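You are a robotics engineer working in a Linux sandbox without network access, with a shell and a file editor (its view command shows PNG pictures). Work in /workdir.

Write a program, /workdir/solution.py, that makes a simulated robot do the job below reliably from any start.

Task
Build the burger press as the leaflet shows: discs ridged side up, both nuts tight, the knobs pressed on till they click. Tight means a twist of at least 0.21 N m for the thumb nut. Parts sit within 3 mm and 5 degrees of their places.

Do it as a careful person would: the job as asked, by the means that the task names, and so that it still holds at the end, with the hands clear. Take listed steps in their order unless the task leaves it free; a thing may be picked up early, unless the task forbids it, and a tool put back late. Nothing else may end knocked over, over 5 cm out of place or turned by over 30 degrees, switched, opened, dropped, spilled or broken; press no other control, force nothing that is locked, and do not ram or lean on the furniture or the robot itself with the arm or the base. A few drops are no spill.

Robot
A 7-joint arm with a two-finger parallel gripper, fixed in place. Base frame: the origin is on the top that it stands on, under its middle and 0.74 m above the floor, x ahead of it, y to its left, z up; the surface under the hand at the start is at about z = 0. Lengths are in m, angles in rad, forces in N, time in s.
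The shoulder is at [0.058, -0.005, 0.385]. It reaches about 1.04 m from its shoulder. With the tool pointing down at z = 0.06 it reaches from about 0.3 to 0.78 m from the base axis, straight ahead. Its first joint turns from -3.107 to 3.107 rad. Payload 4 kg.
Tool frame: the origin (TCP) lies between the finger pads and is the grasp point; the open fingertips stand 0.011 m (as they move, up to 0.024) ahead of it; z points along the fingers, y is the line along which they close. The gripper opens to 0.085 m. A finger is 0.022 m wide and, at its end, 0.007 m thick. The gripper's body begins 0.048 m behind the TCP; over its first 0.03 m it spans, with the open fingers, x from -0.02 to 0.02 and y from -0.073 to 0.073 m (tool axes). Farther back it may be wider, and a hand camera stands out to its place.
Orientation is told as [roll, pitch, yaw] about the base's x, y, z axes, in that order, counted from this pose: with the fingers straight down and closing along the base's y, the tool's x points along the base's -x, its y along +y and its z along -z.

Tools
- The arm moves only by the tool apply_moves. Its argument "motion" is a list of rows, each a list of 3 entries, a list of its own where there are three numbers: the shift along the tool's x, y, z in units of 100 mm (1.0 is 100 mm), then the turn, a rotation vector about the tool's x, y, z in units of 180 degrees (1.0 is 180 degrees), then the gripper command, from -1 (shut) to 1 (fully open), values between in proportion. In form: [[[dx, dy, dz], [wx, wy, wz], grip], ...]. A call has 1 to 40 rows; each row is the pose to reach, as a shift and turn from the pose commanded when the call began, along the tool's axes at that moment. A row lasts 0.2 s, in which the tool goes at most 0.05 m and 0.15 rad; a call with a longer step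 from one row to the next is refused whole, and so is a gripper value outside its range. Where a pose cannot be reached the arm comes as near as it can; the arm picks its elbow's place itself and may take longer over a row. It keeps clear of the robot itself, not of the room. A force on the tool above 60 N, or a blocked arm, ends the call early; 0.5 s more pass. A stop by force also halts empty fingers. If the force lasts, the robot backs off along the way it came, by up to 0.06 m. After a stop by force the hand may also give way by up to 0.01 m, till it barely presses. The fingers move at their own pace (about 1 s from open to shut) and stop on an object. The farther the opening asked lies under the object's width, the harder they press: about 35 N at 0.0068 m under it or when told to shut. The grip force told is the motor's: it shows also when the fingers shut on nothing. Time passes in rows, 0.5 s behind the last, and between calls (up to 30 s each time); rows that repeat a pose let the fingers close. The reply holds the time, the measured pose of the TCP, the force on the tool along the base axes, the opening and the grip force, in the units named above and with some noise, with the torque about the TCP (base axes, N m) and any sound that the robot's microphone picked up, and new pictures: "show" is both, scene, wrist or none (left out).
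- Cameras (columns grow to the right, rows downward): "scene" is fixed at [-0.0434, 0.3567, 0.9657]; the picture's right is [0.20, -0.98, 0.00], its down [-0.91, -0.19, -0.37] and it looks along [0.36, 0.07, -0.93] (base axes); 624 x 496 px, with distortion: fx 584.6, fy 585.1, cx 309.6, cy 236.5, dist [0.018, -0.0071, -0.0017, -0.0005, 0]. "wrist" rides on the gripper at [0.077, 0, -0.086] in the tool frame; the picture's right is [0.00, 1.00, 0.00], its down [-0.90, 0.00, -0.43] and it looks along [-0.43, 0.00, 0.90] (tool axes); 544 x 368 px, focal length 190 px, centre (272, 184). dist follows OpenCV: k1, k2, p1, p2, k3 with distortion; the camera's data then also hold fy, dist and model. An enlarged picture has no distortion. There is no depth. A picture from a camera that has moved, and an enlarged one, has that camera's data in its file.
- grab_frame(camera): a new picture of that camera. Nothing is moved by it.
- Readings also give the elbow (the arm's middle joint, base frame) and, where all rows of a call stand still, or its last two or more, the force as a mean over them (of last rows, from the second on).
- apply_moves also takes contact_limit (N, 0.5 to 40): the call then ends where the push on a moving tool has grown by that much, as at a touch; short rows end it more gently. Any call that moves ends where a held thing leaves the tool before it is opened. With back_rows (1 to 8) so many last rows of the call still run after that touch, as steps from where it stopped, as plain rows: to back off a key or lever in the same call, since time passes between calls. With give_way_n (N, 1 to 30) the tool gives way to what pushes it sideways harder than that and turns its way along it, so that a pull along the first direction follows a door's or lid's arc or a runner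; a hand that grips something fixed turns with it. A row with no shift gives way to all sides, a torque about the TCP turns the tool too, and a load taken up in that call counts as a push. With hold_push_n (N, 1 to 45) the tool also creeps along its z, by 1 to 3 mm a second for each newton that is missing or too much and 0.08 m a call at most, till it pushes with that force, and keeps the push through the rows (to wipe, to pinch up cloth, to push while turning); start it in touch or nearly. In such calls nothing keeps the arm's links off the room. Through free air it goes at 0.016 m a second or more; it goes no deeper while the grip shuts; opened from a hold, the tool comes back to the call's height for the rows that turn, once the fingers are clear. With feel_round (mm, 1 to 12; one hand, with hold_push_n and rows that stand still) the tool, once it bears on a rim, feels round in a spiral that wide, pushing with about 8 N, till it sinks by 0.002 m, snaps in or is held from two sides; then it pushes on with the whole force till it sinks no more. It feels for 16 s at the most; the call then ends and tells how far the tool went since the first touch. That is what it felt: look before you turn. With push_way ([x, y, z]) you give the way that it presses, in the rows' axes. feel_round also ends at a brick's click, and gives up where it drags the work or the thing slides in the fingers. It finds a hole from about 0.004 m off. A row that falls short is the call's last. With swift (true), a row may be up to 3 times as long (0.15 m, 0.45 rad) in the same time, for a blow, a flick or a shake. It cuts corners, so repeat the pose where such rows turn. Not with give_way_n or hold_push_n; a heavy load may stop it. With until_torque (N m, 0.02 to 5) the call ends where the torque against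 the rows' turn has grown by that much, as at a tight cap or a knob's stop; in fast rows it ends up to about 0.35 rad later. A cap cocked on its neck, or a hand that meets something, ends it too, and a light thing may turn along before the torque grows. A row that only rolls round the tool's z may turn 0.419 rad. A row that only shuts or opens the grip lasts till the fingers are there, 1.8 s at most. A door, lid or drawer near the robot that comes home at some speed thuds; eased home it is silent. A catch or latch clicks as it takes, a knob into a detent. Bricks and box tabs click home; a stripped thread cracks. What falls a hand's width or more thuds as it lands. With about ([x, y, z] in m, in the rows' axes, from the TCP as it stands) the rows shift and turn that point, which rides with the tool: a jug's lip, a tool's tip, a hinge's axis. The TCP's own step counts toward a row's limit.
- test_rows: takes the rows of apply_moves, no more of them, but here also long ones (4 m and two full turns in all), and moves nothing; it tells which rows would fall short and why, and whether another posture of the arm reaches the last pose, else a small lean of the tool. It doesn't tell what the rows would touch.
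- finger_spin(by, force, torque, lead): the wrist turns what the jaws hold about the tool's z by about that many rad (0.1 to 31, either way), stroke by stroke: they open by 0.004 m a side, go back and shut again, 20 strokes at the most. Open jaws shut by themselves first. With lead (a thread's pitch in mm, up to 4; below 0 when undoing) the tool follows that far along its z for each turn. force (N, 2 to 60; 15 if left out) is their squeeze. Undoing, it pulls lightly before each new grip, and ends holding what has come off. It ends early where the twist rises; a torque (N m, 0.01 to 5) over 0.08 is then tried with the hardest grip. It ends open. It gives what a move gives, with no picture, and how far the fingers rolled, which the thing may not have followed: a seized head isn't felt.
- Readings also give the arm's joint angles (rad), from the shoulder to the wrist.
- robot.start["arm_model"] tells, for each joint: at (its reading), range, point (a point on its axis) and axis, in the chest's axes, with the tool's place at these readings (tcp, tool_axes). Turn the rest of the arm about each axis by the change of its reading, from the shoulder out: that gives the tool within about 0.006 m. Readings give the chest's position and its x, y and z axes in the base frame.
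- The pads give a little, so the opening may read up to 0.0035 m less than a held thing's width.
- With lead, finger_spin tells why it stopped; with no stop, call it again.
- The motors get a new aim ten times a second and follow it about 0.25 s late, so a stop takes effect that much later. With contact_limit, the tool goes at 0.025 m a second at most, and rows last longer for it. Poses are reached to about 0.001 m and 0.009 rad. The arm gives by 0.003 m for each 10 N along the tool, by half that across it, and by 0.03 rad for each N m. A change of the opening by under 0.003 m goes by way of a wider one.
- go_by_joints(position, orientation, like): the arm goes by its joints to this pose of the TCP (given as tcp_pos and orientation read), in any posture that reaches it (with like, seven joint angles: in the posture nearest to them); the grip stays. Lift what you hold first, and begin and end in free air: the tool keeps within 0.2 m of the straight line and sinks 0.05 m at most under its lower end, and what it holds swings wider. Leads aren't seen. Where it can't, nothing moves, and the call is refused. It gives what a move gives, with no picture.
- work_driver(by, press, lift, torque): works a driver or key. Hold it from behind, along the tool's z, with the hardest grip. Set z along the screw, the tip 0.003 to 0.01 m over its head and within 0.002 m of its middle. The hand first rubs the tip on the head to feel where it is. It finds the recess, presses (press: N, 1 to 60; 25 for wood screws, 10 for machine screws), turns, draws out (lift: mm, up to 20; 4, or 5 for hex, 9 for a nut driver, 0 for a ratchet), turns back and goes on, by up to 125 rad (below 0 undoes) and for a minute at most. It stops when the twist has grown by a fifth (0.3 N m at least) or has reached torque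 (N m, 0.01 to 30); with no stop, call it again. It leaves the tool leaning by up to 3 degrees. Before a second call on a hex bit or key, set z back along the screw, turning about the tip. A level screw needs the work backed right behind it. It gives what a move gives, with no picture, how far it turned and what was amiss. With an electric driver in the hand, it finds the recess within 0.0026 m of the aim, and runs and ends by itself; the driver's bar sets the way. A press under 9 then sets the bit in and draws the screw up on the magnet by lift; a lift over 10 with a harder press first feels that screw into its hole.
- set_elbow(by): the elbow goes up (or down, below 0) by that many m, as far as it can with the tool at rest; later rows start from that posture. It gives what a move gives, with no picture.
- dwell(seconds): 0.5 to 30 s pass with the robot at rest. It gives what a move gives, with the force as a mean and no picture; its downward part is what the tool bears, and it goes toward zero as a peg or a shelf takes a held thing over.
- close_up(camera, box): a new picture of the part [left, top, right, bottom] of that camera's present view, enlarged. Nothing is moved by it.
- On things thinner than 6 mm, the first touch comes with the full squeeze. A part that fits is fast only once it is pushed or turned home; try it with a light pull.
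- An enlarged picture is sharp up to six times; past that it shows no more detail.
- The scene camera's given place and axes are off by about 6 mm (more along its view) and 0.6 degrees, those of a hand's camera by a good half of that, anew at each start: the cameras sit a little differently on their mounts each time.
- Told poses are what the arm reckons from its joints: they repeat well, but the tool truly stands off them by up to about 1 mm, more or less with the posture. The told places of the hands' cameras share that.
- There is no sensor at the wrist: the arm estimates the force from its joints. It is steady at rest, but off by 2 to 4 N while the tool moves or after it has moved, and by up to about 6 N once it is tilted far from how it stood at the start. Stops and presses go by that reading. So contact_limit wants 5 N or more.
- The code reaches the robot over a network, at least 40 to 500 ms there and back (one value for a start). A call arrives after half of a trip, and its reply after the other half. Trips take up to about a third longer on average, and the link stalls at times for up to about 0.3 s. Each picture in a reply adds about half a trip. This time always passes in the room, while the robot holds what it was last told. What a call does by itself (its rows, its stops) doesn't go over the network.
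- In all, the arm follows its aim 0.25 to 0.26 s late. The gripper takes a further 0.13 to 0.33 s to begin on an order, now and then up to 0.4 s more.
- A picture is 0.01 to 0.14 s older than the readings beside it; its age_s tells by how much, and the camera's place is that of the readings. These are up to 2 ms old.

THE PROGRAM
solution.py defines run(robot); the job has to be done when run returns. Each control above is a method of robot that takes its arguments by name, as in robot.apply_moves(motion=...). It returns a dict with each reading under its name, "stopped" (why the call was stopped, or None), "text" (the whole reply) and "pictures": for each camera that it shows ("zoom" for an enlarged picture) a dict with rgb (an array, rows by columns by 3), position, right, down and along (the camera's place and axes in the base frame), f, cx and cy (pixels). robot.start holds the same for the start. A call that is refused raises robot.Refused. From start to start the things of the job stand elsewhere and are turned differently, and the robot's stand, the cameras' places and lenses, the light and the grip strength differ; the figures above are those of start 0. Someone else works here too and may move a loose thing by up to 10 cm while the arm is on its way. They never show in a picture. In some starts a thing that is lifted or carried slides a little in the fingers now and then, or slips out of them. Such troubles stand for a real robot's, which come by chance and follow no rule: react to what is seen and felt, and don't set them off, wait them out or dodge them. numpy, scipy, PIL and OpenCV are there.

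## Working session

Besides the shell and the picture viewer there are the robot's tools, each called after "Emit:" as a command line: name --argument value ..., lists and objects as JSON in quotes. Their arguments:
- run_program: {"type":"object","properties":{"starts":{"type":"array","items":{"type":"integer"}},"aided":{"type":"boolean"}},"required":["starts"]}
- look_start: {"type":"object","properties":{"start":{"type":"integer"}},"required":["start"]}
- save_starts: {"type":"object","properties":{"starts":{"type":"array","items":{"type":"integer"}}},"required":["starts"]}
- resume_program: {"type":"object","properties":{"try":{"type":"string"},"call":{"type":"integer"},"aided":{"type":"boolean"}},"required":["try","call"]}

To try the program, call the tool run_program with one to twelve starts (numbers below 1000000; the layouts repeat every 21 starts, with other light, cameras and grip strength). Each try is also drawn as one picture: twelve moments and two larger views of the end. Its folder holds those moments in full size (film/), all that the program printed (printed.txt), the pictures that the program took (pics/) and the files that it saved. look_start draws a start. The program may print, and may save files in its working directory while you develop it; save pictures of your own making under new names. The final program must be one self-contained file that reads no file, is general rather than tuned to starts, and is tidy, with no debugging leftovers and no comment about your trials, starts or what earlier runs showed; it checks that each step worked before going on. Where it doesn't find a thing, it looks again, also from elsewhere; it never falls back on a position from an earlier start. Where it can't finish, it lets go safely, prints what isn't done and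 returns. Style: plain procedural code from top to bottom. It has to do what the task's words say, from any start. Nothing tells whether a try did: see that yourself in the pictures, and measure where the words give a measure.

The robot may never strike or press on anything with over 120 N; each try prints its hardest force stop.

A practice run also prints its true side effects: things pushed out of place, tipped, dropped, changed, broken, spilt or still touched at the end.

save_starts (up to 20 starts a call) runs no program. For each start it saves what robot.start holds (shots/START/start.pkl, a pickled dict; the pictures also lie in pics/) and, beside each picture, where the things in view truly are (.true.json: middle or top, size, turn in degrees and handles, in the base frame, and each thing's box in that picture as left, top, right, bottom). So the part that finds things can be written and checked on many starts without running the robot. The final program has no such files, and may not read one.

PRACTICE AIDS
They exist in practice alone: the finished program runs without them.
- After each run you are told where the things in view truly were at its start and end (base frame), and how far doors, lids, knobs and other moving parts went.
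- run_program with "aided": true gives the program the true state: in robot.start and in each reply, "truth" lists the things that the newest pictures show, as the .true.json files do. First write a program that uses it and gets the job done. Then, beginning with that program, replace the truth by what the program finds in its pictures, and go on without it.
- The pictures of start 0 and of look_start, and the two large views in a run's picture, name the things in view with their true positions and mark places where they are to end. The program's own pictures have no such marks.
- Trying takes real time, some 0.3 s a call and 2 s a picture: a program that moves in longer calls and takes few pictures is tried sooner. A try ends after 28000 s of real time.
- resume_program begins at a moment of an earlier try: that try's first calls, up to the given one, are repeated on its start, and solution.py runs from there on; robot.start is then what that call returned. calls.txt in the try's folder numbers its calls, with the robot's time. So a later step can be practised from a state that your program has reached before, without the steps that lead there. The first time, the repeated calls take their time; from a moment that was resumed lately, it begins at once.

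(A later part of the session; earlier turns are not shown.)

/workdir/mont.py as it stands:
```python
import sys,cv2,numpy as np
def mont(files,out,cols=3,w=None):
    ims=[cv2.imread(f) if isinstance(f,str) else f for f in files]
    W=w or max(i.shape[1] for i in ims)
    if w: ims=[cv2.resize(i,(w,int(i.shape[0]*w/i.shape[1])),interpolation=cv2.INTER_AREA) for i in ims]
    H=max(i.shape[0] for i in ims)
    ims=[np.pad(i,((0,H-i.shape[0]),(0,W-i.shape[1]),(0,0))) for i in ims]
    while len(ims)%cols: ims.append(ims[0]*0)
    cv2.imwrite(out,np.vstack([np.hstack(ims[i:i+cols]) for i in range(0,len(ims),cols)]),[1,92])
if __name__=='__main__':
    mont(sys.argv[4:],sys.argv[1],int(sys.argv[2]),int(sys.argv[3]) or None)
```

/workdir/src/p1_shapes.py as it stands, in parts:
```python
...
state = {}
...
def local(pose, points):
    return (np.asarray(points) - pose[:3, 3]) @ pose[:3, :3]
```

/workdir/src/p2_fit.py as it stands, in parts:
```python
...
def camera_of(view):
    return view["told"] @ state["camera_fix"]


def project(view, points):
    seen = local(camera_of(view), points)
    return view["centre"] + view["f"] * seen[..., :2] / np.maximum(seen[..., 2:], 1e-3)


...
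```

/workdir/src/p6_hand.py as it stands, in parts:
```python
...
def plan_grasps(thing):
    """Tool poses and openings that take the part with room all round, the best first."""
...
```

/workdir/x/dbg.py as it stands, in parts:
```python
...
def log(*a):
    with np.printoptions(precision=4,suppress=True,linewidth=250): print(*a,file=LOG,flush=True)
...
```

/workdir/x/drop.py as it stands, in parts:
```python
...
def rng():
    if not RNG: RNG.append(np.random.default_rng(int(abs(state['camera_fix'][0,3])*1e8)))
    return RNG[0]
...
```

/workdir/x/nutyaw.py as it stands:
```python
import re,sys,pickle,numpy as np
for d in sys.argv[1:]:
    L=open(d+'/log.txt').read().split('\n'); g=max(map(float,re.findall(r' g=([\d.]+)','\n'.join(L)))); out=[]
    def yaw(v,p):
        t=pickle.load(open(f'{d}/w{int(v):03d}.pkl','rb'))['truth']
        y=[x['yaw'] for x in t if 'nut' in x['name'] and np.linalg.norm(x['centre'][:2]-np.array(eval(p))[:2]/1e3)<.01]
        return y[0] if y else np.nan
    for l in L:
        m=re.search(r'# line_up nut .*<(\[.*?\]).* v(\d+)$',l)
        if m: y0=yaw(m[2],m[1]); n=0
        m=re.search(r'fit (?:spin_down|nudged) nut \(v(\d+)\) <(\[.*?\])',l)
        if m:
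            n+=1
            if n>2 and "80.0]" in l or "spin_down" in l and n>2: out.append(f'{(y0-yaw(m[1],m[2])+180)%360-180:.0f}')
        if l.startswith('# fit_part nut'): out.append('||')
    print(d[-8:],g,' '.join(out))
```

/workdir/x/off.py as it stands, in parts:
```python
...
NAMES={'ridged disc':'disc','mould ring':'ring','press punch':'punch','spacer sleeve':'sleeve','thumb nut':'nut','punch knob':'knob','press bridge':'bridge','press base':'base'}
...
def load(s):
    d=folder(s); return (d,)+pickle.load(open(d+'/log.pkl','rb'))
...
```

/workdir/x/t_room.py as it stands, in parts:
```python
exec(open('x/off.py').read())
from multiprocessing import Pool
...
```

Emit:
run_program --starts '[22,24,25,26,28,30,31,33,37,40]' --aided true

```text
start 22: the program ran to its end; ended at 1382 s after 1036 calls; force stops 0; side effects: none; picture: runs/025_start22/film.png
truly, at the start (base frame, m): press base middle [0.449, -0.036, 0.051], turned -124.0 degrees; ridged disc middle [0.441, 0.136, 0.006], turned 15.0 degrees; mould ring middle [0.286, 0.015, 0.023], turned 175.0 degrees; press punch middle [0.24, 0.302, 0.054], turned 43.0 degrees; spacer sleeve middle [0.496, -0.347, 0.024], turned -99.0 degrees; ridged disc middle [0.222, -0.068, 0.006], turned 3.0 degrees; mould ring middle [0.303, 0.124, 0.026], turned -45.0 degrees; press punch middle [0.301, 0.244, 0.058], turned -163.0 degrees; spacer sleeve middle [0.337, -0.151, 0.024], turned -176.0 degrees; press bridge middle [0.701, -0.132, 0.021], turned -131.0 degrees; thumb nut middle [0.701, -0.313, 0.017], turned 38.0 degrees; punch knob middle [0.646, -0.385, 0.023], turned 92.0 degrees; thumb nut middle [0.748, -0.335, 0.017], turned -163.0 degrees; punch knob middle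 [0.419, -0.248, 0.015], turned 24.0 degrees; press leaflet middle [0.634, 0.167, 0.133], turned -45.0 degrees; mould board middle [0.27, 0.157, 0.004], turned -45.0 degrees
truly, at the end (base frame, m): press base middle [0.449, -0.036, 0.051], turned -124.0 degrees; ridged disc middle [0.426, -0.07, 0.026], turned 92.0 degrees; mould ring middle [0.426, -0.071, 0.038], turned 4.0 degrees; press punch middle [0.24, 0.302, 0.054], turned 43.0 degrees; spacer sleeve middle [0.496, -0.347, 0.024], turned -99.0 degrees; ridged disc middle [0.471, -0.001, 0.026], turned 108.0 degrees; mould ring middle [0.471, -0.001, 0.038], turned -74.0 degrees; press punch middle [0.271, -0.23, 0.016], turned -118.0 degrees; spacer sleeve middle [0.337, -0.151, 0.024], turned -176.0 degrees; press bridge middle [0.701, -0.132, 0.021], turned -131.0 degrees; thumb nut middle [0.701, -0.313, 0.017], turned 38.0 degrees; punch knob middle [0.646, -0.385, 0.023], turned 92.0 degrees; thumb nut middle [0.748, -0.335, 0.017], turned -163.0 degrees; punch knob middle [0.419, -0.248, 0.015], turned 24.0 degrees
Not done: punch, punch, sleeve, sleeve, bridge, nut, nut, knob, knob

start 24: the program ran to its end; ended at 1816 s after 902 calls; force stops 0; side effects: none; picture: runs/025_start24/film.png
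truly, at the start (base frame, m): press base middle [0.284, 0.22, 0.051], turned -94.0 degrees; ridged disc middle [0.215, 0.538, 0.014], turned -98.0 degrees; mould ring middle [0.304, 0.526, 0.026], turned -98.0 degrees; press punch middle [0.423, 0.501, 0.058], turned 113.0 degrees; spacer sleeve middle [0.402, 0.273, 0.024], turned -107.0 degrees; ridged disc middle [0.135, 0.269, 0.006], turned 94.0 degrees; mould ring middle [0.177, 0.345, 0.018], turned -175.0 degrees; press punch middle [0.387, 0.341, 0.053], turned -90.0 degrees; spacer sleeve middle [0.164, 0.117, 0.024], turned -71.0 degrees; press bridge middle [0.389, -0.182, 0.021], turned -102.0 degrees; thumb nut middle [0.205, -0.268, 0.009], turned 54.0 degrees; thumb nut middle [0.179, -0.232, 0.014], turned -167.0 degrees; punch knob middle [0.405, 0.193, 0.015], turned -85.0 degrees; press leaflet middle [0.557, 0.23, 0.133], turned -90.0 degrees; pump stand middle [0.572, 0.525, 0.05], turned -90.0 degrees; mould board middle [0.298, 0.48, 0.004], turned -98.0 degrees
truly, at the end (base frame, m): 
The burger press is built.

start 25: the program ran to its end; ended at 2138 s after 1505 calls; force stops 0; side effects: none; picture: runs/025_start25/film.png
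truly, at the start (base frame, m): press base middle [0.34, 0.252, 0.051], turned 0.0 degrees; ridged disc middle [0.257, 0.143, 0.006], turned -125.0 degrees; mould ring middle [0.232, 0.366, 0.018], turned 7.0 degrees; press punch middle [0.316, 0.38, 0.05], turned -1.0 degrees; spacer sleeve middle [0.495, 0.324, 0.032], turned -38.0 degrees; ridged disc middle [0.125, 0.287, 0.014], turned -25.0 degrees; mould ring middle [0.137, 0.405, 0.026], turned 128.0 degrees; press punch middle [0.045, 0.321, 0.058], turned -95.0 degrees; spacer sleeve middle [0.452, 0.138, 0.024], turned -91.0 degrees; press bridge middle [0.673, 0.345, 0.02], turned 173.0 degrees; thumb nut middle [0.79, 0.14, 0.009], turned 3.0 degrees; punch knob middle [0.651, 0.172, 0.023], turned 81.0 degrees; thumb nut middle [0.589, 0.518, 0.009], turned 130.0 degrees; punch knob middle [0.39, 0.415, 0.015], turned -1.0 degrees; press leaflet middle [0.32, 0.557, 0.133], turned 0.0 degrees; mould board middle [0.08, 0.302, 0.004], turned 0.0 degrees
truly, at the end (base frame, m): press base middle [0.34, 0.252, 0.051], turned 0.0 degrees; mould ring middle [0.381, 0.251, 0.038], turned -58.0 degrees; press punch middle [0.382, 0.251, 0.082], turned -16.0 degrees; spacer sleeve middle [0.44, 0.251, 0.044], turned -68.0 degrees; mould ring middle [0.3, 0.251, 0.038], turned 45.0 degrees; press punch middle [0.3, 0.252, 0.082], turned 172.0 degrees; spacer sleeve middle [0.241, 0.252, 0.044], turned -113.0 degrees; press bridge middle [0.341, 0.252, 0.074], turned 180.0 degrees; thumb nut middle [0.24, 0.252, 0.089], turned -110.0 degrees; punch knob middle [0.382, 0.251, 0.135], turned 62.0 degrees; thumb nut middle [0.44, 0.252, 0.089], turned 112.0 degrees; punch knob middle [0.3, 0.252, 0.135],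 turned -114.0 degrees; press leaflet middle [0.32, 0.557, 0.133], turned 0.0 degrees; press parts board middle [0.611, 0.299, 0.009], turned -1.0 degrees; mould board middle [0.08, 0.302, 0.004], turned 0.0 degrees
The burger press is built.

start 26: the program ran to its end; ended at 1014 s after 787 calls; force stops 0; side effects: none; picture: runs/025_start26/film.png
truly, at the start (base frame, m): press base middle [0.386, 0.274, 0.051], turned 88.0 degrees; ridged disc middle [0.284, 0.384, 0.006], turned -90.0 degrees; mould ring middle [0.163, 0.406, 0.026], turned -109.0 degrees; press punch middle [0.045, 0.414, 0.058], turned 178.0 degrees; spacer sleeve middle [0.56, 0.278, 0.032], turned 13.0 degrees; ridged disc middle [0.041, 0.292, 0.014], turned 111.0 degrees; mould ring middle [0.243, 0.198, 0.018], turned 102.0 degrees; press punch middle [0.241, 0.294, 0.05], turned 82.0 degrees; spacer sleeve middle [0.369, 0.43, 0.024], turned 17.0 degrees; press bridge middle [0.613, 0.263, 0.014], turned 86.0 degrees; thumb nut middle [0.77, 0.149, 0.014], turned 31.0 degrees; punch knob middle [0.477, 0.286, 0.015], turned -34.0 degrees; thumb nut middle [0.399, 0.079, 0.009], turned 27.0 degrees; punch knob middle [0.478, 0.399, 0.015], turned 151.0 degrees
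truly, at the end (base frame, m): press base middle [0.386, 0.274, 0.051], turned 88.0 degrees; mould ring middle [0.388, 0.315, 0.038], turned -95.0 degrees; press punch middle [0.383, 0.233, 0.082], turned 174.0 degrees; spacer sleeve middle [0.388, 0.374, 0.044], turned 66.0 degrees; mould ring middle [0.384, 0.233, 0.038], turned 141.0 degrees; press punch middle [0.389, 0.315, 0.082], turned 116.0 degrees; spacer sleeve middle [0.384, 0.174, 0.044], turned 45.0 degrees; press bridge middle [0.432, 0.24, 0.026], turned 87.0 degrees; thumb nut middle [0.77, 0.149, 0.014], turned 31.0 degrees; punch knob middle [0.528, 0.048, 0.015], turned -39.0 degrees; thumb nut middle [0.408, 0.035, 0.009], turned -17.0 degrees; punch knob middle [0.647, 0.061, 0.015], turned 145.0 degrees; press leaflet middle [0.327, 0.561, 0.133], turned 0.0 degrees; press parts board middle [0.63, 0.297, 0.009], turned 0.0 degrees; mould board middle [0.091, 0.298, 0.004], turned 0.0 degrees
Not done: bridge, nut, nut, knob, knob

start 28: the program ran to its end; ended at 654 s after 569 calls; force stops 0; side effects: none; picture: runs/025_start28/film.png
truly, at the start (base frame, m): press base middle [0.4, -0.039, 0.051], turned -48.0 degrees; ridged disc middle [0.401, 0.153, 0.006], turned 135.0 degrees; mould ring middle [0.193, -0.007, 0.018], turned 27.0 degrees; press punch middle [0.221, 0.285, 0.058], turned 149.0 degrees; spacer sleeve middle [0.699, -0.221, 0.032], turned 174.0 degrees; ridged disc middle [0.284, -0.111, 0.006], turned -120.0 degrees; mould ring middle [0.452, 0.064, 0.018], turned 54.0 degrees; press punch middle [0.331, 0.223, 0.058], turned -45.0 degrees; spacer sleeve middle [0.505, -0.011, 0.024], turned -102.0 degrees; press bridge middle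 [0.765, -0.183, 0.022], turned 133.0 degrees; thumb nut middle [0.509, -0.156, 0.017], turned -171.0 degrees; punch knob middle [0.635, -0.201, 0.023], turned 30.0 degrees; thumb nut middle [0.767, -0.349, 0.009], turned -163.0 degrees; punch knob middle [0.496, -0.43, 0.015], turned 154.0 degrees; press parts board middle [0.62, -0.2, 0.009], turned -45.0 degrees; press leaflet middle [0.593, 0.194, 0.133], turned -46.0 degrees
truly, at the end (base frame, m): press base middle [0.4, -0.039, 0.051], turned -48.0 degrees; press punch middle [0.427, -0.069, 0.082], turned -135.0 degrees; press bridge middle [0.325, -0.084, 0.017], turned 130.0 degrees; punch knob middle [0.635, -0.201, 0.023], turned 30.0 degrees; thumb nut middle [0.767, -0.349, 0.009], turned -163.0 degrees; punch knob middle [0.496, -0.43, 0.015], turned 154.0 degrees
Not done: bridge, nut, nut, knob, knob

start 30: the program ran to its end; ended at 697 s after 500 calls; force stops 0; side effects: none; picture: runs/025_start30/film.png
truly, at the start (base frame, m): press base middle [0.379, -0.035, 0.051], turned -49.0 degrees; ridged disc middle [0.411, 0.147, 0.006], turned -134.0 degrees; mould ring middle [0.19, 0.217, 0.026], turned 127.0 degrees; press punch middle [0.215, 0.349, 0.054], turned -40.0 degrees; spacer sleeve middle [0.483, -0.169, 0.032], turned -168.0 degrees; ridged disc middle [0.255, -0.156, 0.006], turned -18.0 degrees; mould ring middle [0.266, 0.165, 0.026], turned -45.0 degrees; press punch middle [0.293, 0.287, 0.058], turned -93.0 degrees; spacer sleeve middle [0.592, -0.136, 0.032], turned -44.0 degrees; press bridge middle [0.609, -0.088, 0.022], turned -44.0 degrees; thumb nut middle [0.771, -0.038, 0.009], turned -127.0 degrees; punch knob middle [0.548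, -0.352, 0.017], turned -39.0 degrees; thumb nut middle [0.514, -0.437, 0.009], turned 75.0 degrees; punch knob middle [0.585, -0.24, 0.023], turned 54.0 degrees; press parts board middle [0.62, -0.2, 0.009], turned -45.0 degrees; press leaflet middle [0.585, 0.203, 0.133], turned -45.0 degrees
truly, at the end (base frame, m): press base middle [0.379, -0.035, 0.051], turned -49.0 degrees; mould ring middle [0.352, -0.004, 0.038], turned -61.0 degrees; press punch middle [0.353, -0.003, 0.082], turned 136.0 degrees; spacer sleeve middle [0.445, -0.11, 0.044], turned 163.0 degrees; mould ring middle [0.407, -0.066, 0.038], turned -129.0 degrees; press punch middle [0.407, -0.066, 0.082], turned 172.0 degrees; spacer sleeve middle [0.322, -0.066, 0.01], turned 42.0 degrees; press bridge middle [0.609, -0.088, 0.022], turned -44.0 degrees; thumb nut middle [0.771, -0.038, 0.009], turned -127.0 degrees; punch knob middle [0.548, -0.352, 0.017], turned -39.0 degrees; thumb nut middle [0.514, -0.437, 0.009], turned 75.0 degrees; punch knob middle [0.585, -0.24, 0.023], turned 54.0 degrees; mould board middle [0.234, 0.197, 0.004], turned -45.0 degrees
Not done: sleeve, bridge, nut, nut, knob, knob

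start 31: the program ran to its end; ended at 1721 s after 1265 calls; force stops 0; side effects: press ring was dropped, not set down; press bridge was dropped, not set down; press punch was dropped, not set down; press punch was dropped, not set down; press ring was dropped, not set down; picture: runs/025_start31/film.png
truly, at the start (base frame, m): press base middle [0.304, 0.162, 0.051], turned 138.0 degrees; ridged disc middle [0.556, 0.138, 0.006], turned -37.0 degrees; mould ring middle [0.653, 0.166, 0.026], turned 11.0 degrees; press punch middle [0.805, 0.253, 0.058], turned 79.0 degrees; spacer sleeve middle [0.418, 0.231, 0.024], turned -92.0 degrees; ridged disc middle [0.74, 0.325, 0.014], turned -180.0 degrees; mould ring middle [0.511, 0.224, 0.018], turned -147.0 degrees; press punch middle [0.544, -0.005, 0.05], turned -169.0 degrees; spacer sleeve middle [0.216, 0.024, 0.01], turned -155.0 degrees; press bridge middle [0.157, -0.251, 0.017], turned 8.0 degrees; thumb nut middle [0.446, 0.18, 0.009], turned -102.0 degrees; punch knob middle [0.294, -0.15, 0.023], turned 29.0 degrees; thumb nut middle [0.474, 0.023, 0.009], turned -124.0 degrees; punch knob middle [0.457, -0.24, 0.015], turned -169.0 degrees; press leaflet middle [0.698, -0.09, 0.133], turned -135.0 degrees; mould board middle [0.689, 0.259, 0.004], turned -137.0 degrees
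truly, at the end (base frame, m): press base middle [0.304, 0.162, 0.051], turned 138.0 degrees; mould ring middle [0.273, 0.19, 0.038], turned -106.0 degrees; press punch middle [0.273, 0.19, 0.082], turned 42.0 degrees; spacer sleeve middle [0.23, 0.229, 0.044], turned -20.0 degrees; mould ring middle [0.335, 0.135, 0.038], turned 131.0 degrees; press punch middle [0.334, 0.135, 0.082], turned 148.0 degrees; spacer sleeve middle [0.378, 0.094, 0.044], turned -174.0 degrees; press bridge middle [0.21, 0.076, 0.011], turned -42.0 degrees; thumb nut middle [0.445, 0.179, 0.009], turned -100.0 degrees; thumb nut middle [0.474, 0.023, 0.009], turned -124.0 degrees; punch knob middle [0.457, -0.24, 0.015], turned -169.0 degrees; press parts board middle [0.254, -0.156, 0.009], turned -144.0 degrees
Not done: bridge, nut, nut, knob, knob

start 33: the program ran to its end; ended at 396 s after 358 calls; force stops 0; side effects: press ring is still touched; picture: runs/025_start33/film.png
truly, at the start (base frame, m): press base middle [0.365, -0.096, 0.051], turned 170.0 degrees; ridged disc middle [0.174, 0.123, 0.014], turned -43.0 degrees; mould ring middle [0.214, 0.199, 0.026], turned -73.0 degrees; press punch middle [0.299, 0.277, 0.058], turned 34.0 degrees; spacer sleeve middle [0.578, -0.437, 0.024], turned 170.0 degrees; ridged disc middle [0.553, -0.028, 0.006], turned 146.0 degrees; mould ring middle [0.406, 0.1, 0.018], turned 161.0 degrees; press punch middle [0.29, 0.141, 0.058], turned -157.0 degrees; spacer sleeve middle [0.451, -0.235, 0.024], turned 159.0 degrees; press bridge middle [0.719, -0.172, 0.024], turned -45.0 degrees; thumb nut middle [0.506, -0.247, 0.017], turned -29.0 degrees; punch knob middle [0.783, -0.033, 0.015], turned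 135.0 degrees; thumb nut middle [0.608, -0.15, 0.017], turned 5.0 degrees; punch knob middle [0.714, -0.459, 0.015], turned 34.0 degrees; pump stand middle [0.422, 0.387, 0.05], turned -45.0 degrees; press leaflet middle [0.62, 0.167, 0.133], turned -45.0 degrees
truly, at the end (base frame, m): press base middle [0.365, -0.096, 0.051], turned 170.0 degrees; ridged disc middle [0.324, -0.088, 0.026], turned -109.0 degrees; mould ring middle [0.116, -0.083, 0.029], turned 129.0 degrees; press punch middle [0.299, 0.277, 0.058], turned 34.0 degrees; spacer sleeve middle [0.578, -0.437, 0.024], turned 170.0 degrees; ridged disc middle [0.406, -0.104, 0.026], turned 166.0 degrees; mould ring middle [0.406, -0.104, 0.038], turned 129.0 degrees; press punch middle [0.29, 0.141, 0.058], turned -157.0 degrees; spacer sleeve middle [0.451, -0.235, 0.024], turned 159.0 degrees; press bridge middle [0.719, -0.172, 0.024], turned -45.0 degrees; thumb nut middle [0.506, -0.247, 0.017], turned -29.0 degrees; punch knob middle [0.783, -0.033, 0.015], turned 135.0 degrees; thumb nut middle [0.608, -0.15, 0.017], turned 5.0 degrees; punch knob middle [0.714, -0.459, 0.015], turned 34.0 degrees
Not done: ring, punch, punch, sleeve, sleeve, bridge, nut, nut, knob, knob

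start 37: the program ran to its end; ended at 1007 s after 758 calls; force stops 0; side effects: none; picture: runs/025_start37/film.png
truly, at the start (base frame, m): press base middle [0.394, 0.036, 0.051], turned -143.0 degrees; ridged disc middle [0.497, -0.038, 0.006], turned -131.0 degrees; mould ring middle [0.569, 0.027, 0.018], turned 129.0 degrees; press punch middle [0.72, 0.187, 0.058], turned -35.0 degrees; spacer sleeve middle [0.134, -0.18, 0.032], turned -147.0 degrees; ridged disc middle [0.436, -0.091, 0.006], turned -104.0 degrees; mould ring middle [0.355, 0.188, 0.018], turned 47.0 degrees; press punch middle [0.607, 0.198, 0.058], turned 103.0 degrees; spacer sleeve middle [0.347, -0.097, 0.01], turned 115.0 degrees; press bridge middle [0.258, -0.355, 0.014], turned -135.0 degrees; thumb nut middle [0.216, -0.192, 0.017], turned 173.0 degrees; punch knob middle [0.231, 0.077, 0.015], turned -120.0 degrees; thumb nut middle [0.329, 0.123, 0.009], turned 53.0 degrees; punch knob middle [0.235, -0.093, 0.023], turned -85.0 degrees; press leaflet middle [0.627, -0.16, 0.133], turned -135.0 degrees; press parts board middle [0.224, -0.196, 0.009], turned -135.0 degrees
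truly, at the end (base frame, m): press base middle [0.394, 0.036, 0.051], turned -143.0 degrees; ridged disc middle [0.362, 0.012, 0.026], turned -81.0 degrees; mould ring middle [0.362, 0.012, 0.039], turned 165.0 degrees; press punch middle [0.398, 0.041, 0.064], turned -36.0 degrees; spacer sleeve middle [0.134, -0.18, 0.032], turned -147.0 degrees; ridged disc middle [0.428, 0.06, 0.026], turned -49.0 degrees; mould ring middle [0.428, 0.06, 0.038], turned 43.0 degrees; press punch middle [0.359, 0.238, 0.05], turned 75.0 degrees; spacer sleeve middle [0.347, -0.097, 0.01], turned 115.0 degrees; press bridge middle [0.258, -0.355, 0.014], turned -135.0 degrees; thumb nut middle [0.216, -0.192, 0.017], turned 173.0 degrees; punch knob middle [0.226, 0.074, 0.015], turned -125.0 degrees; thumb nut middle [0.327, 0.125, 0.009], turned 54.0 degrees; punch knob middle [0.235, -0.093, 0.023], turned -85.0 degrees; mould board middle [0.623, 0.203, 0.004], turned -139.0 degrees
Not done: punch, punch, sleeve, sleeve, bridge, nut, nut, knob, knob

start 40: the program ran to its end; ended at 1348 s after 989 calls; force stops 0; side effects: none; picture: runs/025_start40/film.png
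truly, at the start (base frame, m): press base middle [0.384, 0.175, 0.051], turned -44.0 degrees; ridged disc middle [0.656, 0.356, 0.014], turned -135.0 degrees; mould ring middle [0.6, 0.125, 0.018], turned -22.0 degrees; press punch middle [0.762, 0.351, 0.054], turned 73.0 degrees; spacer sleeve middle [0.553, 0.063, 0.024], turned -104.0 degrees; ridged disc middle [0.591, 0.291, 0.014], turned -135.0 degrees; mould ring middle [0.703, 0.233, 0.026], turned 55.0 degrees; press punch middle [0.847, 0.272, 0.054], turned 38.0 degrees; spacer sleeve middle [0.127, -0.204, 0.024], turned 70.0 degrees; press bridge middle [0.358, -0.189, 0.024], turned -135.0 degrees; thumb nut middle [0.515, -0.27, 0.009], turned -126.0 degrees; punch knob middle [0.511, -0.029, 0.015], turned -158.0 degrees; thumb nut middle [0.461, -0.075, 0.009], turned -32.0 degrees; punch knob middle [0.435, -0.302, 0.015], turned 13.0 degrees; press leaflet middle [0.698, -0.09, 0.133], turned -135.0 degrees; mould board middle [0.687, 0.26, 0.004], turned -135.0 degrees
truly, at the end (base frame, m): 
Not done: nut, knob, knob
```

```bash
cd /workdir; for s in 22 24 25 26 28 30 31 33 37 40; do echo -n "$s: "; grep "^# DROP\|left the" runs/025_start$s/log.txt | awk '{printf "%s ", ($2=="DROP")?$3:"(slip)"}'; echo; done; python3 x/nutyaw.py runs/025_start{24,25,40}; grep -h "# draw_up" runs/025_start{24,25,40}/log.txt | sed 's/.*-> //' | cut -c1-6 | tr '\n' ' '; ls runs/025_start26/film; cat > x/ends.py <<'E'
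# ends.py run:kind ... : best wrist picture of the unfinished part
exec(open('x/off.py').read())
ims=[]
for a in sys.argv[1:]:
    d,k=a.split(':'); d='runs/'+d.replace('_','_start'); fs=sorted(glob.glob(d+'/w*.pkl'))[::-1]; got=0
    for f in fs:
        m=pickle.load(open(f,'rb')); state['camera_fix']=m['fix']
        for t in m['truth']:
            if NAMES.get(t['name'])==k and np.all(np.abs(project(m,t['centre'])-[500,340])<[300,200]) and m['f']>500 and got<2:
                im=cv2.imread(f[:-3]+'png'); u=project(m,t['centre']); s=150/(m['f']*(.13 if k=='bridge' else .09)/local(camera_of(m),t['centre'])[2])
                ims.append(cv2.warpAffine(im,np.array([[s,0,150-s*u[0]],[0,s,150-s*u[1]]]),(300,300))); got+=1; print(a,f[-8:],t['centre'],t['tilt']); cv2.putText(ims[-1],a,(2,12),0,.45,(255,255,255),1)
        if got==2: break
mont(ims,'v/a.jpg',4,300)
E
python3 x/ends.py 025_22:punch 025_26:bridge 025_28:bridge 025_30:sleeve 025_31:bridge 025_33:ring 025_37:punch 025_40:nut
```

```text
22: flip ring ring (slip) punch 
24: disc ring punch sleeve (slip) knob 
25: flip ring punch sleeve bridge nut knob 
26: disc ring bridge 
28: disc ring bridge 
30: disc ring (slip) (slip) sleeve 
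31: flip disc ring ring punch punch sleeve bridge 
33: disc ring 
37: ring punch (slip) 
40: flip disc sleeve nut 
0.3533 0.1533 0.44   0.3433 0.3133 0.4067 00_0s.png
01_40s.png
02_63s.png
03_132s.png
04_189s.png
05_264s.png
06_326s.png
07_452s.png
08_622s.png
09_811s.png
10_899s.png
11_1014s.png
025_22:punch w357.pkl [0.258, -0.207, 0.016] 104
025_22:punch w356.pkl [0.258, -0.207, 0.016] 104
025_26:bridge w206.pkl [0.432, 0.24, 0.026] 0
025_26:bridge w199.pkl [0.432, 0.24, 0.026] 0
025_28:bridge w158.pkl [0.325, -0.084, 0.017] 90
025_28:bridge w156.pkl [0.325, -0.084, 0.017] 90
025_30:sleeve w153.pkl [0.322, -0.066, 0.01] 90
025_30:sleeve w152.pkl [0.322, -0.066, 0.01] 90
025_31:bridge w347.pkl [0.195, 0.088, 0.01] 2
025_31:bridge w340.pkl [0.157, -0.251, 0.017] 6
025_33:ring w116.pkl [0.116, -0.083, 0.029] 90
025_33:ring w115.pkl [0.116, -0.083, 0.029] 90
025_37:punch w270.pkl [0.356, 0.235, 0.05] 0
025_37:punch w269.pkl [0.398, 0.041, 0.065] 82
025_40:nut w203.pkl [0.273, -0.419, 0.054] 0
025_40:nut w202.pkl [0.274, -0.418, 0.009] 0Traceback (most recent call last):
  File "/workdir/x/nutyaw.py", line 13, in <module>
    n+=1
    ^
NameError: name 'n' is not defined. Did you mean: 'np'?
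```

View /workdir/v/a.jpg

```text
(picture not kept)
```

```bash
cd /workdir && cat > x/story.sh <<'E'
#!/bin/bash
# story.sh run from-pattern nlines : top-level events after the last match of the pattern
L=$1/log.txt; n=$(grep -n "$2" $L | tail -1 | cut -d: -f1)
tail -n +$n $L | grep "^# \(DROP\|inspect\|pick_up\|let_go\|spot_again\|search\|make_room\|put_down -> F\|go_over\|look_in_hand\|unwind\|sits_on\|work_in\|fetch\|plan_grasps.*-> ()\)\|left the\|stopped in" | sed -E 's/ cpu [0-9.]*//; s/ o=[^ ]*//; s/ T=[^ ]*//; s/ q=[^ ]*//; s/, \[[0-9., ]*\]\)//; s/([0-9]\.[0-9][0-9])[0-9]/\1/g; s/ s0\.[0-9]*//; s/^# //' | cut -c1-${W:-125} | head -${3:-30}
E
chmod +x x/story.sh; x/story.sh runs/025_start22 "DROP" 26; echo; x/story.sh runs/025_start40 DROP 22; echo; x/story.sh runs/025_start31 DROP 16; tail -12 runs/025_start31/log.txt | cut -c1-250 | head -6
```

```text
DROP punch [ 0.405 -0.107  0.205]
spot_again punch<[404.7,-102.5,0.0] z[0.0,0.0,1.0]> v260 -> <[357.8,-20.1,29.5] z[-0.94,0.19,-0.24]>  v260
inspect punch<[358.4,-20.0,29.8] z[-0.94,0.19,-0.25]> -> True  v262
pick_up punch<[358.4,-20.0,29.8] z[-0.94,0.19,-0.25]> -> True  v263
look_in_hand -> True ('punch<[57.5,-0.0,-17.4] z[-0.87,0.00,0.49]>' v264
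look_in_hand -> True ('punch<[57.6,-0.1,-17.3] z[-0.87,0.00,0.49]>' v265
let_go 0.00 -> punch<[320.6,-259.6,26.1] z[-0.86,0.49,0.00]>  v265
spot_again punch<[320.6,-259.6,26.1] z[-0.86,0.49,0.00]> v267 -> <[304.6,-264.0,28.2] z[-0.78,0.57,-0.24]>  v267
inspect punch<[304.7,-263.9,29.0] z[-0.77,0.57,-0.24]> -> True  v269
pick_up punch<[304.7,-263.9,29.0] z[-0.77,0.57,-0.24]> -> True  v270
look_in_hand -> True ('punch<[64.2,0.3,-7.0] z[-0.93,-0.00,0.34]>' v271
look_in_hand -> True ('punch<[64.2,0.3,-7.0] z[-0.93,-0.00,0.34]>' v272
let_go 0.00 -> punch<[320.7,-259.8,26.4] z[-0.86,0.50,0.0]>  v272
spot_again punch<[320.7,-259.8,26.4] z[-0.86,0.50,0.0]> v274 -> <[312.0,-254.4,28.7] z[-0.84,0.48,-0.24]>  v274
inspect punch<[312.1,-254.4,29.6] z[-0.83,0.48,-0.24]> -> True  v276
pick_up punch<[312.1,-254.4,29.6] z[-0.83,0.48,-0.24]> -> True  v277
look_in_hand -> True ('punch<[58.6,0.2,0.9] z[-0.98,-0.00,0.17]>' v278
look_in_hand -> True ('punch<[58.7,0.2,0.9] z[-0.98,-0.00,0.17]>' v279
let_go 0.00 -> punch<[320.9,-260.0,26.9] z[-0.86,0.5,0.00]>  v279
spot_again punch<[320.9,-260.0,26.9] z[-0.86,0.5,0.00]> v281 -> <[311.6,-254.7,29.0] z[-0.84,0.48,-0.24]>  v281
inspect punch<[311.6,-254.6,29.3] z[-0.84,0.48,-0.24]> -> True  v283
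pick_up punch<[311.6,-254.6,29.3] z[-0.84,0.48,-0.24]> -> True  v284
look_in_hand -> True ('punch<[64.6,0.2,-7.2] z[-0.93,0.0,0.34]>' v285
look_in_hand -> True ('punch<[64.5,0.2,-7.1] z[-0.93,-0.00,0.34]>' v286
let_go 0.00 -> punch<[320.3,-258.7,26.2] z[-0.86,0.49,-0.00]>  v286
spot_again punch<[320.3,-258.7,26.2] z[-0.86,0.49,-0.00]> v288 -> <[311.6,-253.5,28.3] z[-0.84,0.47,-0.24]>  v288

DROP nut [ 0.311 -0.26   0.188]
spot_again nut<[318.2,-262.0,0.0] z[0.0,0.0,1.0]> v205 -> None  v205
spot_again nut<[318.2,-262.0,0.0] z[0.0,0.0,1.0]> v207 -> None  v207
spot_again nut<[318.2,-262.0,0.0] z[0.0,0.0,1.0]> v209 -> None  v209
spot_again nut<[318.2,-262.0,0.0] z[0.0,0.0,1.0]> v211 -> None  v211
spot_again nut<[318.2,-262.0,0.0] z[0.0,0.0,1.0]> v213 -> None  v213
spot_again nut<[318.2,-262.0,0.0] z[0.0,0.0,1.0]> v215 -> None  v215
inspect nut<[318.2,-262.0,0.0] z[0.0,0.0,1.0]> -> False  v215
inspect nut<[461.9,-74.5,-0.6] z[0.00,-0.01,1.0]> -> True  v217
pick_up nut<[461.9,-74.5,-0.6] z[0.00,-0.01,1.0]> -> True  v218
look_in_hand -> True ('nut<[0.1,0.0,28.7] z[0.00,-0.00,-1.0]>' v219
fetch nut -> True  v219
go_over nut <[455.9,106.1,80.0] z[0.0,0.0,1.0]> -> 3.14  v219
look_in_hand -> True ('nut<[0.1,0.0,28.6] z[0.00,-0.00,-1.0]>' v220
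look_in_hand -> True ('nut<[0.2,0.1,28.5] z[0.00,-0.01,-1.0]>' v222
look_in_hand -> True ('nut<[0.2,0.1,28.5] z[0.00,-0.01,-1.0]>' v223
look_in_hand -> True ('nut<[0.2,0.1,28.5] z[0.00,-0.01,-1.0]>' v224
look_in_hand -> True ('nut<[0.2,0.1,28.4] z[0.0,-0.01,-1.0]>' v225
work_in <[456.0,106.0,80.0] z[0.0,0.0,1.0]> 3.14 -> True  v225
let_go -> nut<[455.6,106.8,80.0] z[-0.00,-0.00,1.0]>  v228
sits_on nut<[455.6,106.8,80.0] z[-0.00,-0.00,1.0]> <[456.0,106.0,80.0] z[0.0,0.0,1.0]> -> True  v229
search nut -> True  v238

DROP bridge [0.274 0.184 0.184]
spot_again bridge<[274.5,187.4,0.0] z[0.0,0.0,1.0]> v345 -> <[195.5,87.2,3.9] z[0.00,0.05,0.99]>  v345
inspect bridge<[195.4,87.0,3.7] z[-0.00,0.04,0.99]> -> True  v347
pick_up bridge<[195.4,87.0,3.7] z[-0.00,0.04,0.99]> -> True  v348
look_in_hand -> True ('bridge<[12.4,0.0,25.3] z[-0.64,0.00,-0.76]>' v349
put_down -> False  v349
fetch bridge -> False  v349
put_down -> False  v349
[1262] apply_ 16 {'contact_limit': 8} t=1716.4 p=[0.213,0.075,0.032] F=[2.5,2.2,0.4] w=0.03 g=38.8 stopped in row 11: the for
let_go -> bridge<[209.6,75.8,4.6] z[-0.00,0.04,0.99]>  v349
[1260] apply_ 5  t=1695.4 p=[0.2148,0.0715,0.0695] o=[0.033,-0.658,2.386] F=[2.9,2.5,-1.6] T=[-0.63,-0.04,0.29] w=0.034 g=38.6 q=[-0.0,1.0,0.2,2.3,-0.8,0.7,0.3]
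# lift_clear -> True  cpu 0.0 v348
# pick_up bridge<[195.4,87.0,3.7] z[-0.009,0.046,0.999]> -> True  cpu 1.6 v348
# look_in_hand -> True ('bridge<[12.4,0.0,25.3] z[-0.641,0.001,-0.768]>', [0.65, 0.64, 0.58, 0.28, 0.13, 0.18]) cpu 0.1 v349
# put_down -> False  cpu 9.1 v349
# fetch bridge -> False  cpu 11.2 v349
```

```bash
cd /workdir && x/story.sh runs/025_start40 DROP 200 | tail -n +22 | grep -v "> None" | head -14; python3 - <<'E'
import pickle,glob
for d,k in (('025_start40','nut'),):
    S={}
    for f in sorted(glob.glob(f'runs/{d}/w*.pkl'))[204:]:
        for t in pickle.load(open(f,'rb'))['truth']:
            if k in t['name']: S.setdefault((tuple(round(c,2) for c in t['centre']),t['tilt']),[]).append(f[-7:-4])
    for k,v in S.items(): print(k,v[:6])
E
echo; x/story.sh runs/025_start37 "DROP" 200 | grep -v "> None\|look_in" | head -40| cut -c1-110; echo;  x/story.sh runs/025_start26 "DROP" 200 | grep  "bridge" | head -8;  grep -c "test" runs/025_start26/log.txt; x/story.sh runs/025_start33 "DROP" 200 | grep -v "> None" | head -8
```

```text
search nut -> True  v238
inspect nut<[415.1,59.1,6.6] z[0.39,0.4,0.82]> -> False  v250
search nut -> False  v259
fetch nut -> False  v259

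DROP punch [ 0.329 -0.012  0.192]
spot_again punch<[328.5,-11.2,0.0] z[0.0,0.0,1.0]> v210 -> <[373.7,-48.1,36.5] z[0.55,-0.72,-0.4]>  v210
spot_again punch<[328.5,-11.2,0.0] z[0.0,0.0,1.0]> v213 -> <[418.9,103.9,107.3] z[0.57,-0.78,-0.24]>  v213
inspect punch<[328.5,-11.2,0.0] z[0.0,0.0,1.0]> -> False  v214
inspect punch<[608.1,198.1,7.7] z[0.0,-0.0,1.0]> -> True  v216
pick_up punch<[608.1,198.1,7.7] z[0.0,-0.0,1.0]> -> True  v217
fetch punch -> True  v218
go_over punch <[361.7,11.7,32.0] z[0.0,0.0,1.0]> -> 0  v218
let_go 0.00 -> punch<[356.0,236.8,-0.3] z[-0.00,0.00,1.0]>  v222
inspect punch<[346.5,230.4,-0.6] z[-0.0,0.0,1.0]> -> True  v224
pick_up punch<[346.5,230.4,-0.6] z[-0.0,0.0,1.0]> -> True  v225
fetch punch -> True  v226
go_over punch <[361.7,11.7,32.0] z[0.0,0.0,1.0]> -> 0  v226
let_go 0.00 -> punch<[355.7,237.0,-1.1] z[0.00,-0.00,1.0]>  v230
inspect punch<[348.5,232.4,-0.8] z[-0.00,-0.00,1.0]> -> True  v232
pick_up punch<[348.5,232.4,-0.8] z[-0.00,-0.00,1.0]> -> True  v233
fetch punch -> True  v234
go_over punch <[361.7,11.7,32.0] z[0.0,0.0,1.0]> -> 0  v234
let_go 0.00 -> punch<[357.2,238.0,-1.4] z[0.00,0.00,1.0]>  v238
inspect punch<[345.7,232.0,-0.5] z[-0.00,-0.00,1.0]> -> True  v240
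pick_up punch<[345.7,232.0,-0.5] z[-0.00,-0.00,1.0]> -> True  v241
fetch punch -> True  v242
[649] apply_ 10  t=868.1 p=[0.344,0.154,0.212] F=[-0.6,-0.2,1.1] w=0.0 g=18.1 stopped in row 7: the held thing
spot_again punch<[341.3,153.6,0.0] z[0.0,0.0,1.0]> v244 -> <[346.9,229.8,-0.6] z[-0.00,0.00,1.0]>  v244
inspect punch<[346.8,229.7,-0.2] z[0.00,-0.0,1.0]> -> True  v246
pick_up punch<[346.8,229.7,-0.2] z[0.00,-0.0,1.0]> -> True  v247
[672] apply_ 9 {'contact_limit': 10} t=898.5 p=[0.352,0.235,0.104] F=[1.9,-1.1,2.6] w=0.016 g=22.7 stopped in 
let_go 0.00 -> punch<[356.7,237.6,33.1] z[-0.0,-0.00,1.0]>  v249
spot_again punch<[356.7,237.6,33.1] z[-0.0,-0.00,1.0]> v251 -> <[357.3,235.7,0.5] z[-0.00,0.00,1.0]>  v251
inspect punch<[356.5,235.5,-0.7] z[-0.0,-0.0,1.0]> -> True  v253
pick_up punch<[356.5,235.5,-0.7] z[-0.0,-0.0,1.0]> -> True  v254
fetch punch -> True  v255
go_over punch <[361.7,11.7,32.0] z[0.0,0.0,1.0]> -> 0  v255
let_go 0.00 -> punch<[356.7,237.8,-1.1] z[-0.00,0.00,1.0]>  v259
inspect punch<[362.3,240.0,-0.8] z[-0.00,0.0,1.0]> -> True  v261
pick_up punch<[362.3,240.0,-0.8] z[-0.00,0.0,1.0]> -> True  v262
fetch punch -> True  v263
go_over punch <[361.7,11.7,32.0] z[0.0,0.0,1.0]> -> 0  v263
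let_go 0.00 -> punch<[356.3,236.9,-1.4] z[0.00,0.00,1.0]>  v267
inspect punch<[356.2,235.2,-0.3] z[-0.0,0.0,1.0]> -> True  v269

DROP bridge [0.387 0.234 0.187]
spot_again bridge<[384.7,234.3,0.0] z[0.0,0.0,1.0]> v113 -> <[431.6,239.2,20.0] z[0.00,-0.00,1.0]>  v113
inspect bridge<[432.3,239.3,19.0] z[-0.00,0.0,1.0]> -> True  v115
plan_grasps bridge<[432.3,239.3,19.0] z[-0.00,0.0,1.0]> -> ()  v115
pick_up bridge<[432.3,239.3,19.0] z[-0.00,0.0,1.0]> -> False  v115
make_room bridge<[432.3,239.3,19.0] z[-0.00,0.0,1.0]> -> None  v120
inspect bridge<[432.2,239.7,19.4] z[-0.01,-0.00,1.0]> -> True  v122
plan_grasps bridge<[432.2,239.7,19.4] z[-0.01,-0.00,1.0]> -> ()  v122
35
DROP ring [ 0.369 -0.095  0.146]
spot_again ring<[365.6,-96.5,0.0] z[0.0,0.0,1.0]> v51 -> <[422.2,-167.3,43.5] z[0.20,0.95,0.21]>  v51
spot_again ring<[365.6,-96.5,0.0] z[0.0,0.0,1.0]> v54 -> <[252.6,-82.7,48.0] z[0.53,-0.84,0.01]>  v54
spot_again ring<[365.6,-96.5,0.0] z[0.0,0.0,1.0]> v57 -> <[514.4,-91.1,32.5] z[-0.21,-0.97,0.02]>  v57
spot_again ring<[513.3,-94.7,33.0] z[-0.22,-0.97,0.02]> v60 -> <[688.4,-90.8,32.5] z[0.69,0.69,0.16]>  v60
spot_again ring<[513.3,-94.7,33.0] z[-0.22,-0.97,0.02]> v63 -> <[465.7,-166.1,31.8] z[-0.17,-0.98,0.00]>  v63
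spot_again ring<[513.3,-94.7,33.0] z[-0.22,-0.97,0.02]> v66 -> <[521.8,-284.4,34.2] z[-0.70,-0.70,0.02]>  v66
inspect ring<[513.3,-94.7,33.0] z[-0.22,-0.97,0.02]> -> False  v67
```

```bash
cd /workdir && for s in 24 25 31; do x/story.sh runs/025_start$s "DROP punch" 200 | sed '/^fetch/q' | grep "DROP\|let_go\|look_in" | cut -c1-90; done; echo; for s in 22 25 31 40; do x/story.sh runs/025_start$s "DROP flip" 200 | sed '/^fetch/q' | grep "DROP\|let_go\|pick_up" | cut -c1-90; done
```

```text
DROP punch [0.293 0.238 0.227]
look_in_hand -> True ('punch<[-0.7,-0.0,74.6] z[0.0,-0.00,-1.0]>' v97
DROP punch [0.296 0.341 0.218]
look_in_hand -> True ('punch<[0.1,0.2,74.0] z[0.00,0.00,-1.0]>' v96
DROP punch [0.425 0.168 0.241]
look_in_hand -> True ('punch<[0.2,-0.1,73.5] z[0.00,0.00,-1.0]>' v142

DROP flip [ 0.299 -0.323  0.089]
pick_up disc<[308.4,-299.9,12.4] z[-0.00,0.00,-1.0]> -> True  v22
let_go 0.00 -> disc<[313.1,-281.4,26.5] z[0.86,0.49,0.01]>  v24
pick_up disc<[313.6,-281.7,27.8] z[0.86,0.49,-0.00]> -> True  v27
let_go 0.00 -> disc<[277.2,-234.6,2.0] z[0.08,0.00,0.99]>  v29
pick_up disc<[277.1,-235.4,-0.2] z[0.00,0.00,1.0]> -> True  v33
DROP flip [ 0.406 -0.015  0.075]
pick_up disc<[392.2,9.7,11.0] z[-0.00,-0.00,-1.0]> -> True  v22
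let_go 0.00 -> disc<[404.4,35.0,26.1] z[0.50,0.86,0.00]>  v24
pick_up disc<[403.2,34.9,25.3] z[0.49,0.86,-0.00]> -> True  v27
let_go 0.00 -> disc<[408.0,40.2,-0.3] z[-0.00,-0.00,1.0]>  v29
pick_up disc<[407.4,39.2,-0.5] z[0.00,0.00,1.0]> -> True  v32
DROP flip [0.468 0.494 0.062]
pick_up disc<[496.1,474.3,12.4] z[-0.00,-0.00,-1.0]> -> True  v22
let_go 0.00 -> disc<[453.2,401.7,26.5] z[0.49,-0.86,0.00]>  v24
pick_up disc<[448.9,399.1,26.1] z[0.49,-0.86,-0.00]> -> True  v27
let_go 0.00 -> disc<[455.6,397.2,0.2] z[-0.00,0.01,1.0]>  v29
pick_up disc<[455.1,396.5,-0.6] z[0.00,0.00,1.0]> -> True  v32
DROP flip [0.47  0.313 0.066]
pick_up disc<[453.9,339.7,12.0] z[-0.00,-0.00,-1.0]> -> True  v22
let_go 0.00 -> disc<[480.6,405.6,25.7] z[0.86,0.49,0.00]>  v24
pick_up disc<[479.5,407.7,26.4] z[0.86,0.49,-0.00]> -> True  v28
let_go 0.00 -> disc<[505.6,428.0,8.0] z[0.29,0.16,0.94]>  v30
pick_up disc<[510.4,430.0,-0.0] z[-0.01,0.00,1.0]> -> True  v33
```

```bash
cd /workdir
grep "^\[67[0-4]\]" runs/025_start37/log.txt | sed -E 's/ q=[^ ]*//; s/ o=[^ ]*//' | cut -c1-260; grep -n "sight_seat" runs/025_start37/log.txt | tail -4 | cut -c1-160; python3 mont.py v/a.jpg 3 420 runs/025_start37/w{210,213,211,220}.png runs/025_start40/w205.png runs/025_start40/film/11*.png
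```

```text
[670] apply_ 3  t=896.6 p=[0.3579,0.2368,0.1135] F=[-0.1,-2.2,-0.1] T=[0.28,-0.01,0.05] w=0.0116 g=22.6
[672] apply_ 9 {'contact_limit': 10} t=898.5 p=[0.3572,0.2365,0.1074] F=[1.9,-1.1,2.6] T=[0.29,0.15,0.01] w=0.0116 g=22.7 stopped in row 4: the force on the tool changed by as much as was asked; the commanded pose now lies on the row's line, as far along as th
[673] apply_ 1  t=899.8 p=[0.3571,0.2362,0.1074] F=[2.1,-1.6,2.5] T=[0.17,0.29,0.08] w=0.024 g=0.0
[674] apply_ 5  t=901.5 p=[0.357,0.2365,0.1821] F=[1.9,-0.4,0.2] T=[-0.05,0.15,0.05] w=0.024 g=0.0
888:   fit sight_seat ring (v265) <[362.9,12.2,20.0] z[0.0,0.0,1.0]> moved [1.2 0.5 0. ] [0.5662]
889:# sight_seat punch -0.041 -> <[362.9,12.2,32.0] z[0.0,0.0,1.0]>  cpu 0.0 v265
926:   fit sight_seat ring (v273) <[363.0,12.4,20.0] z[0.0,0.0,1.0]> moved [1.3 0.7 0. ] [0.6073]
927:# sight_seat punch -0.041 -> <[363.0,12.4,32.0] z[0.0,0.0,1.0]>  cpu 0.0 v273
```

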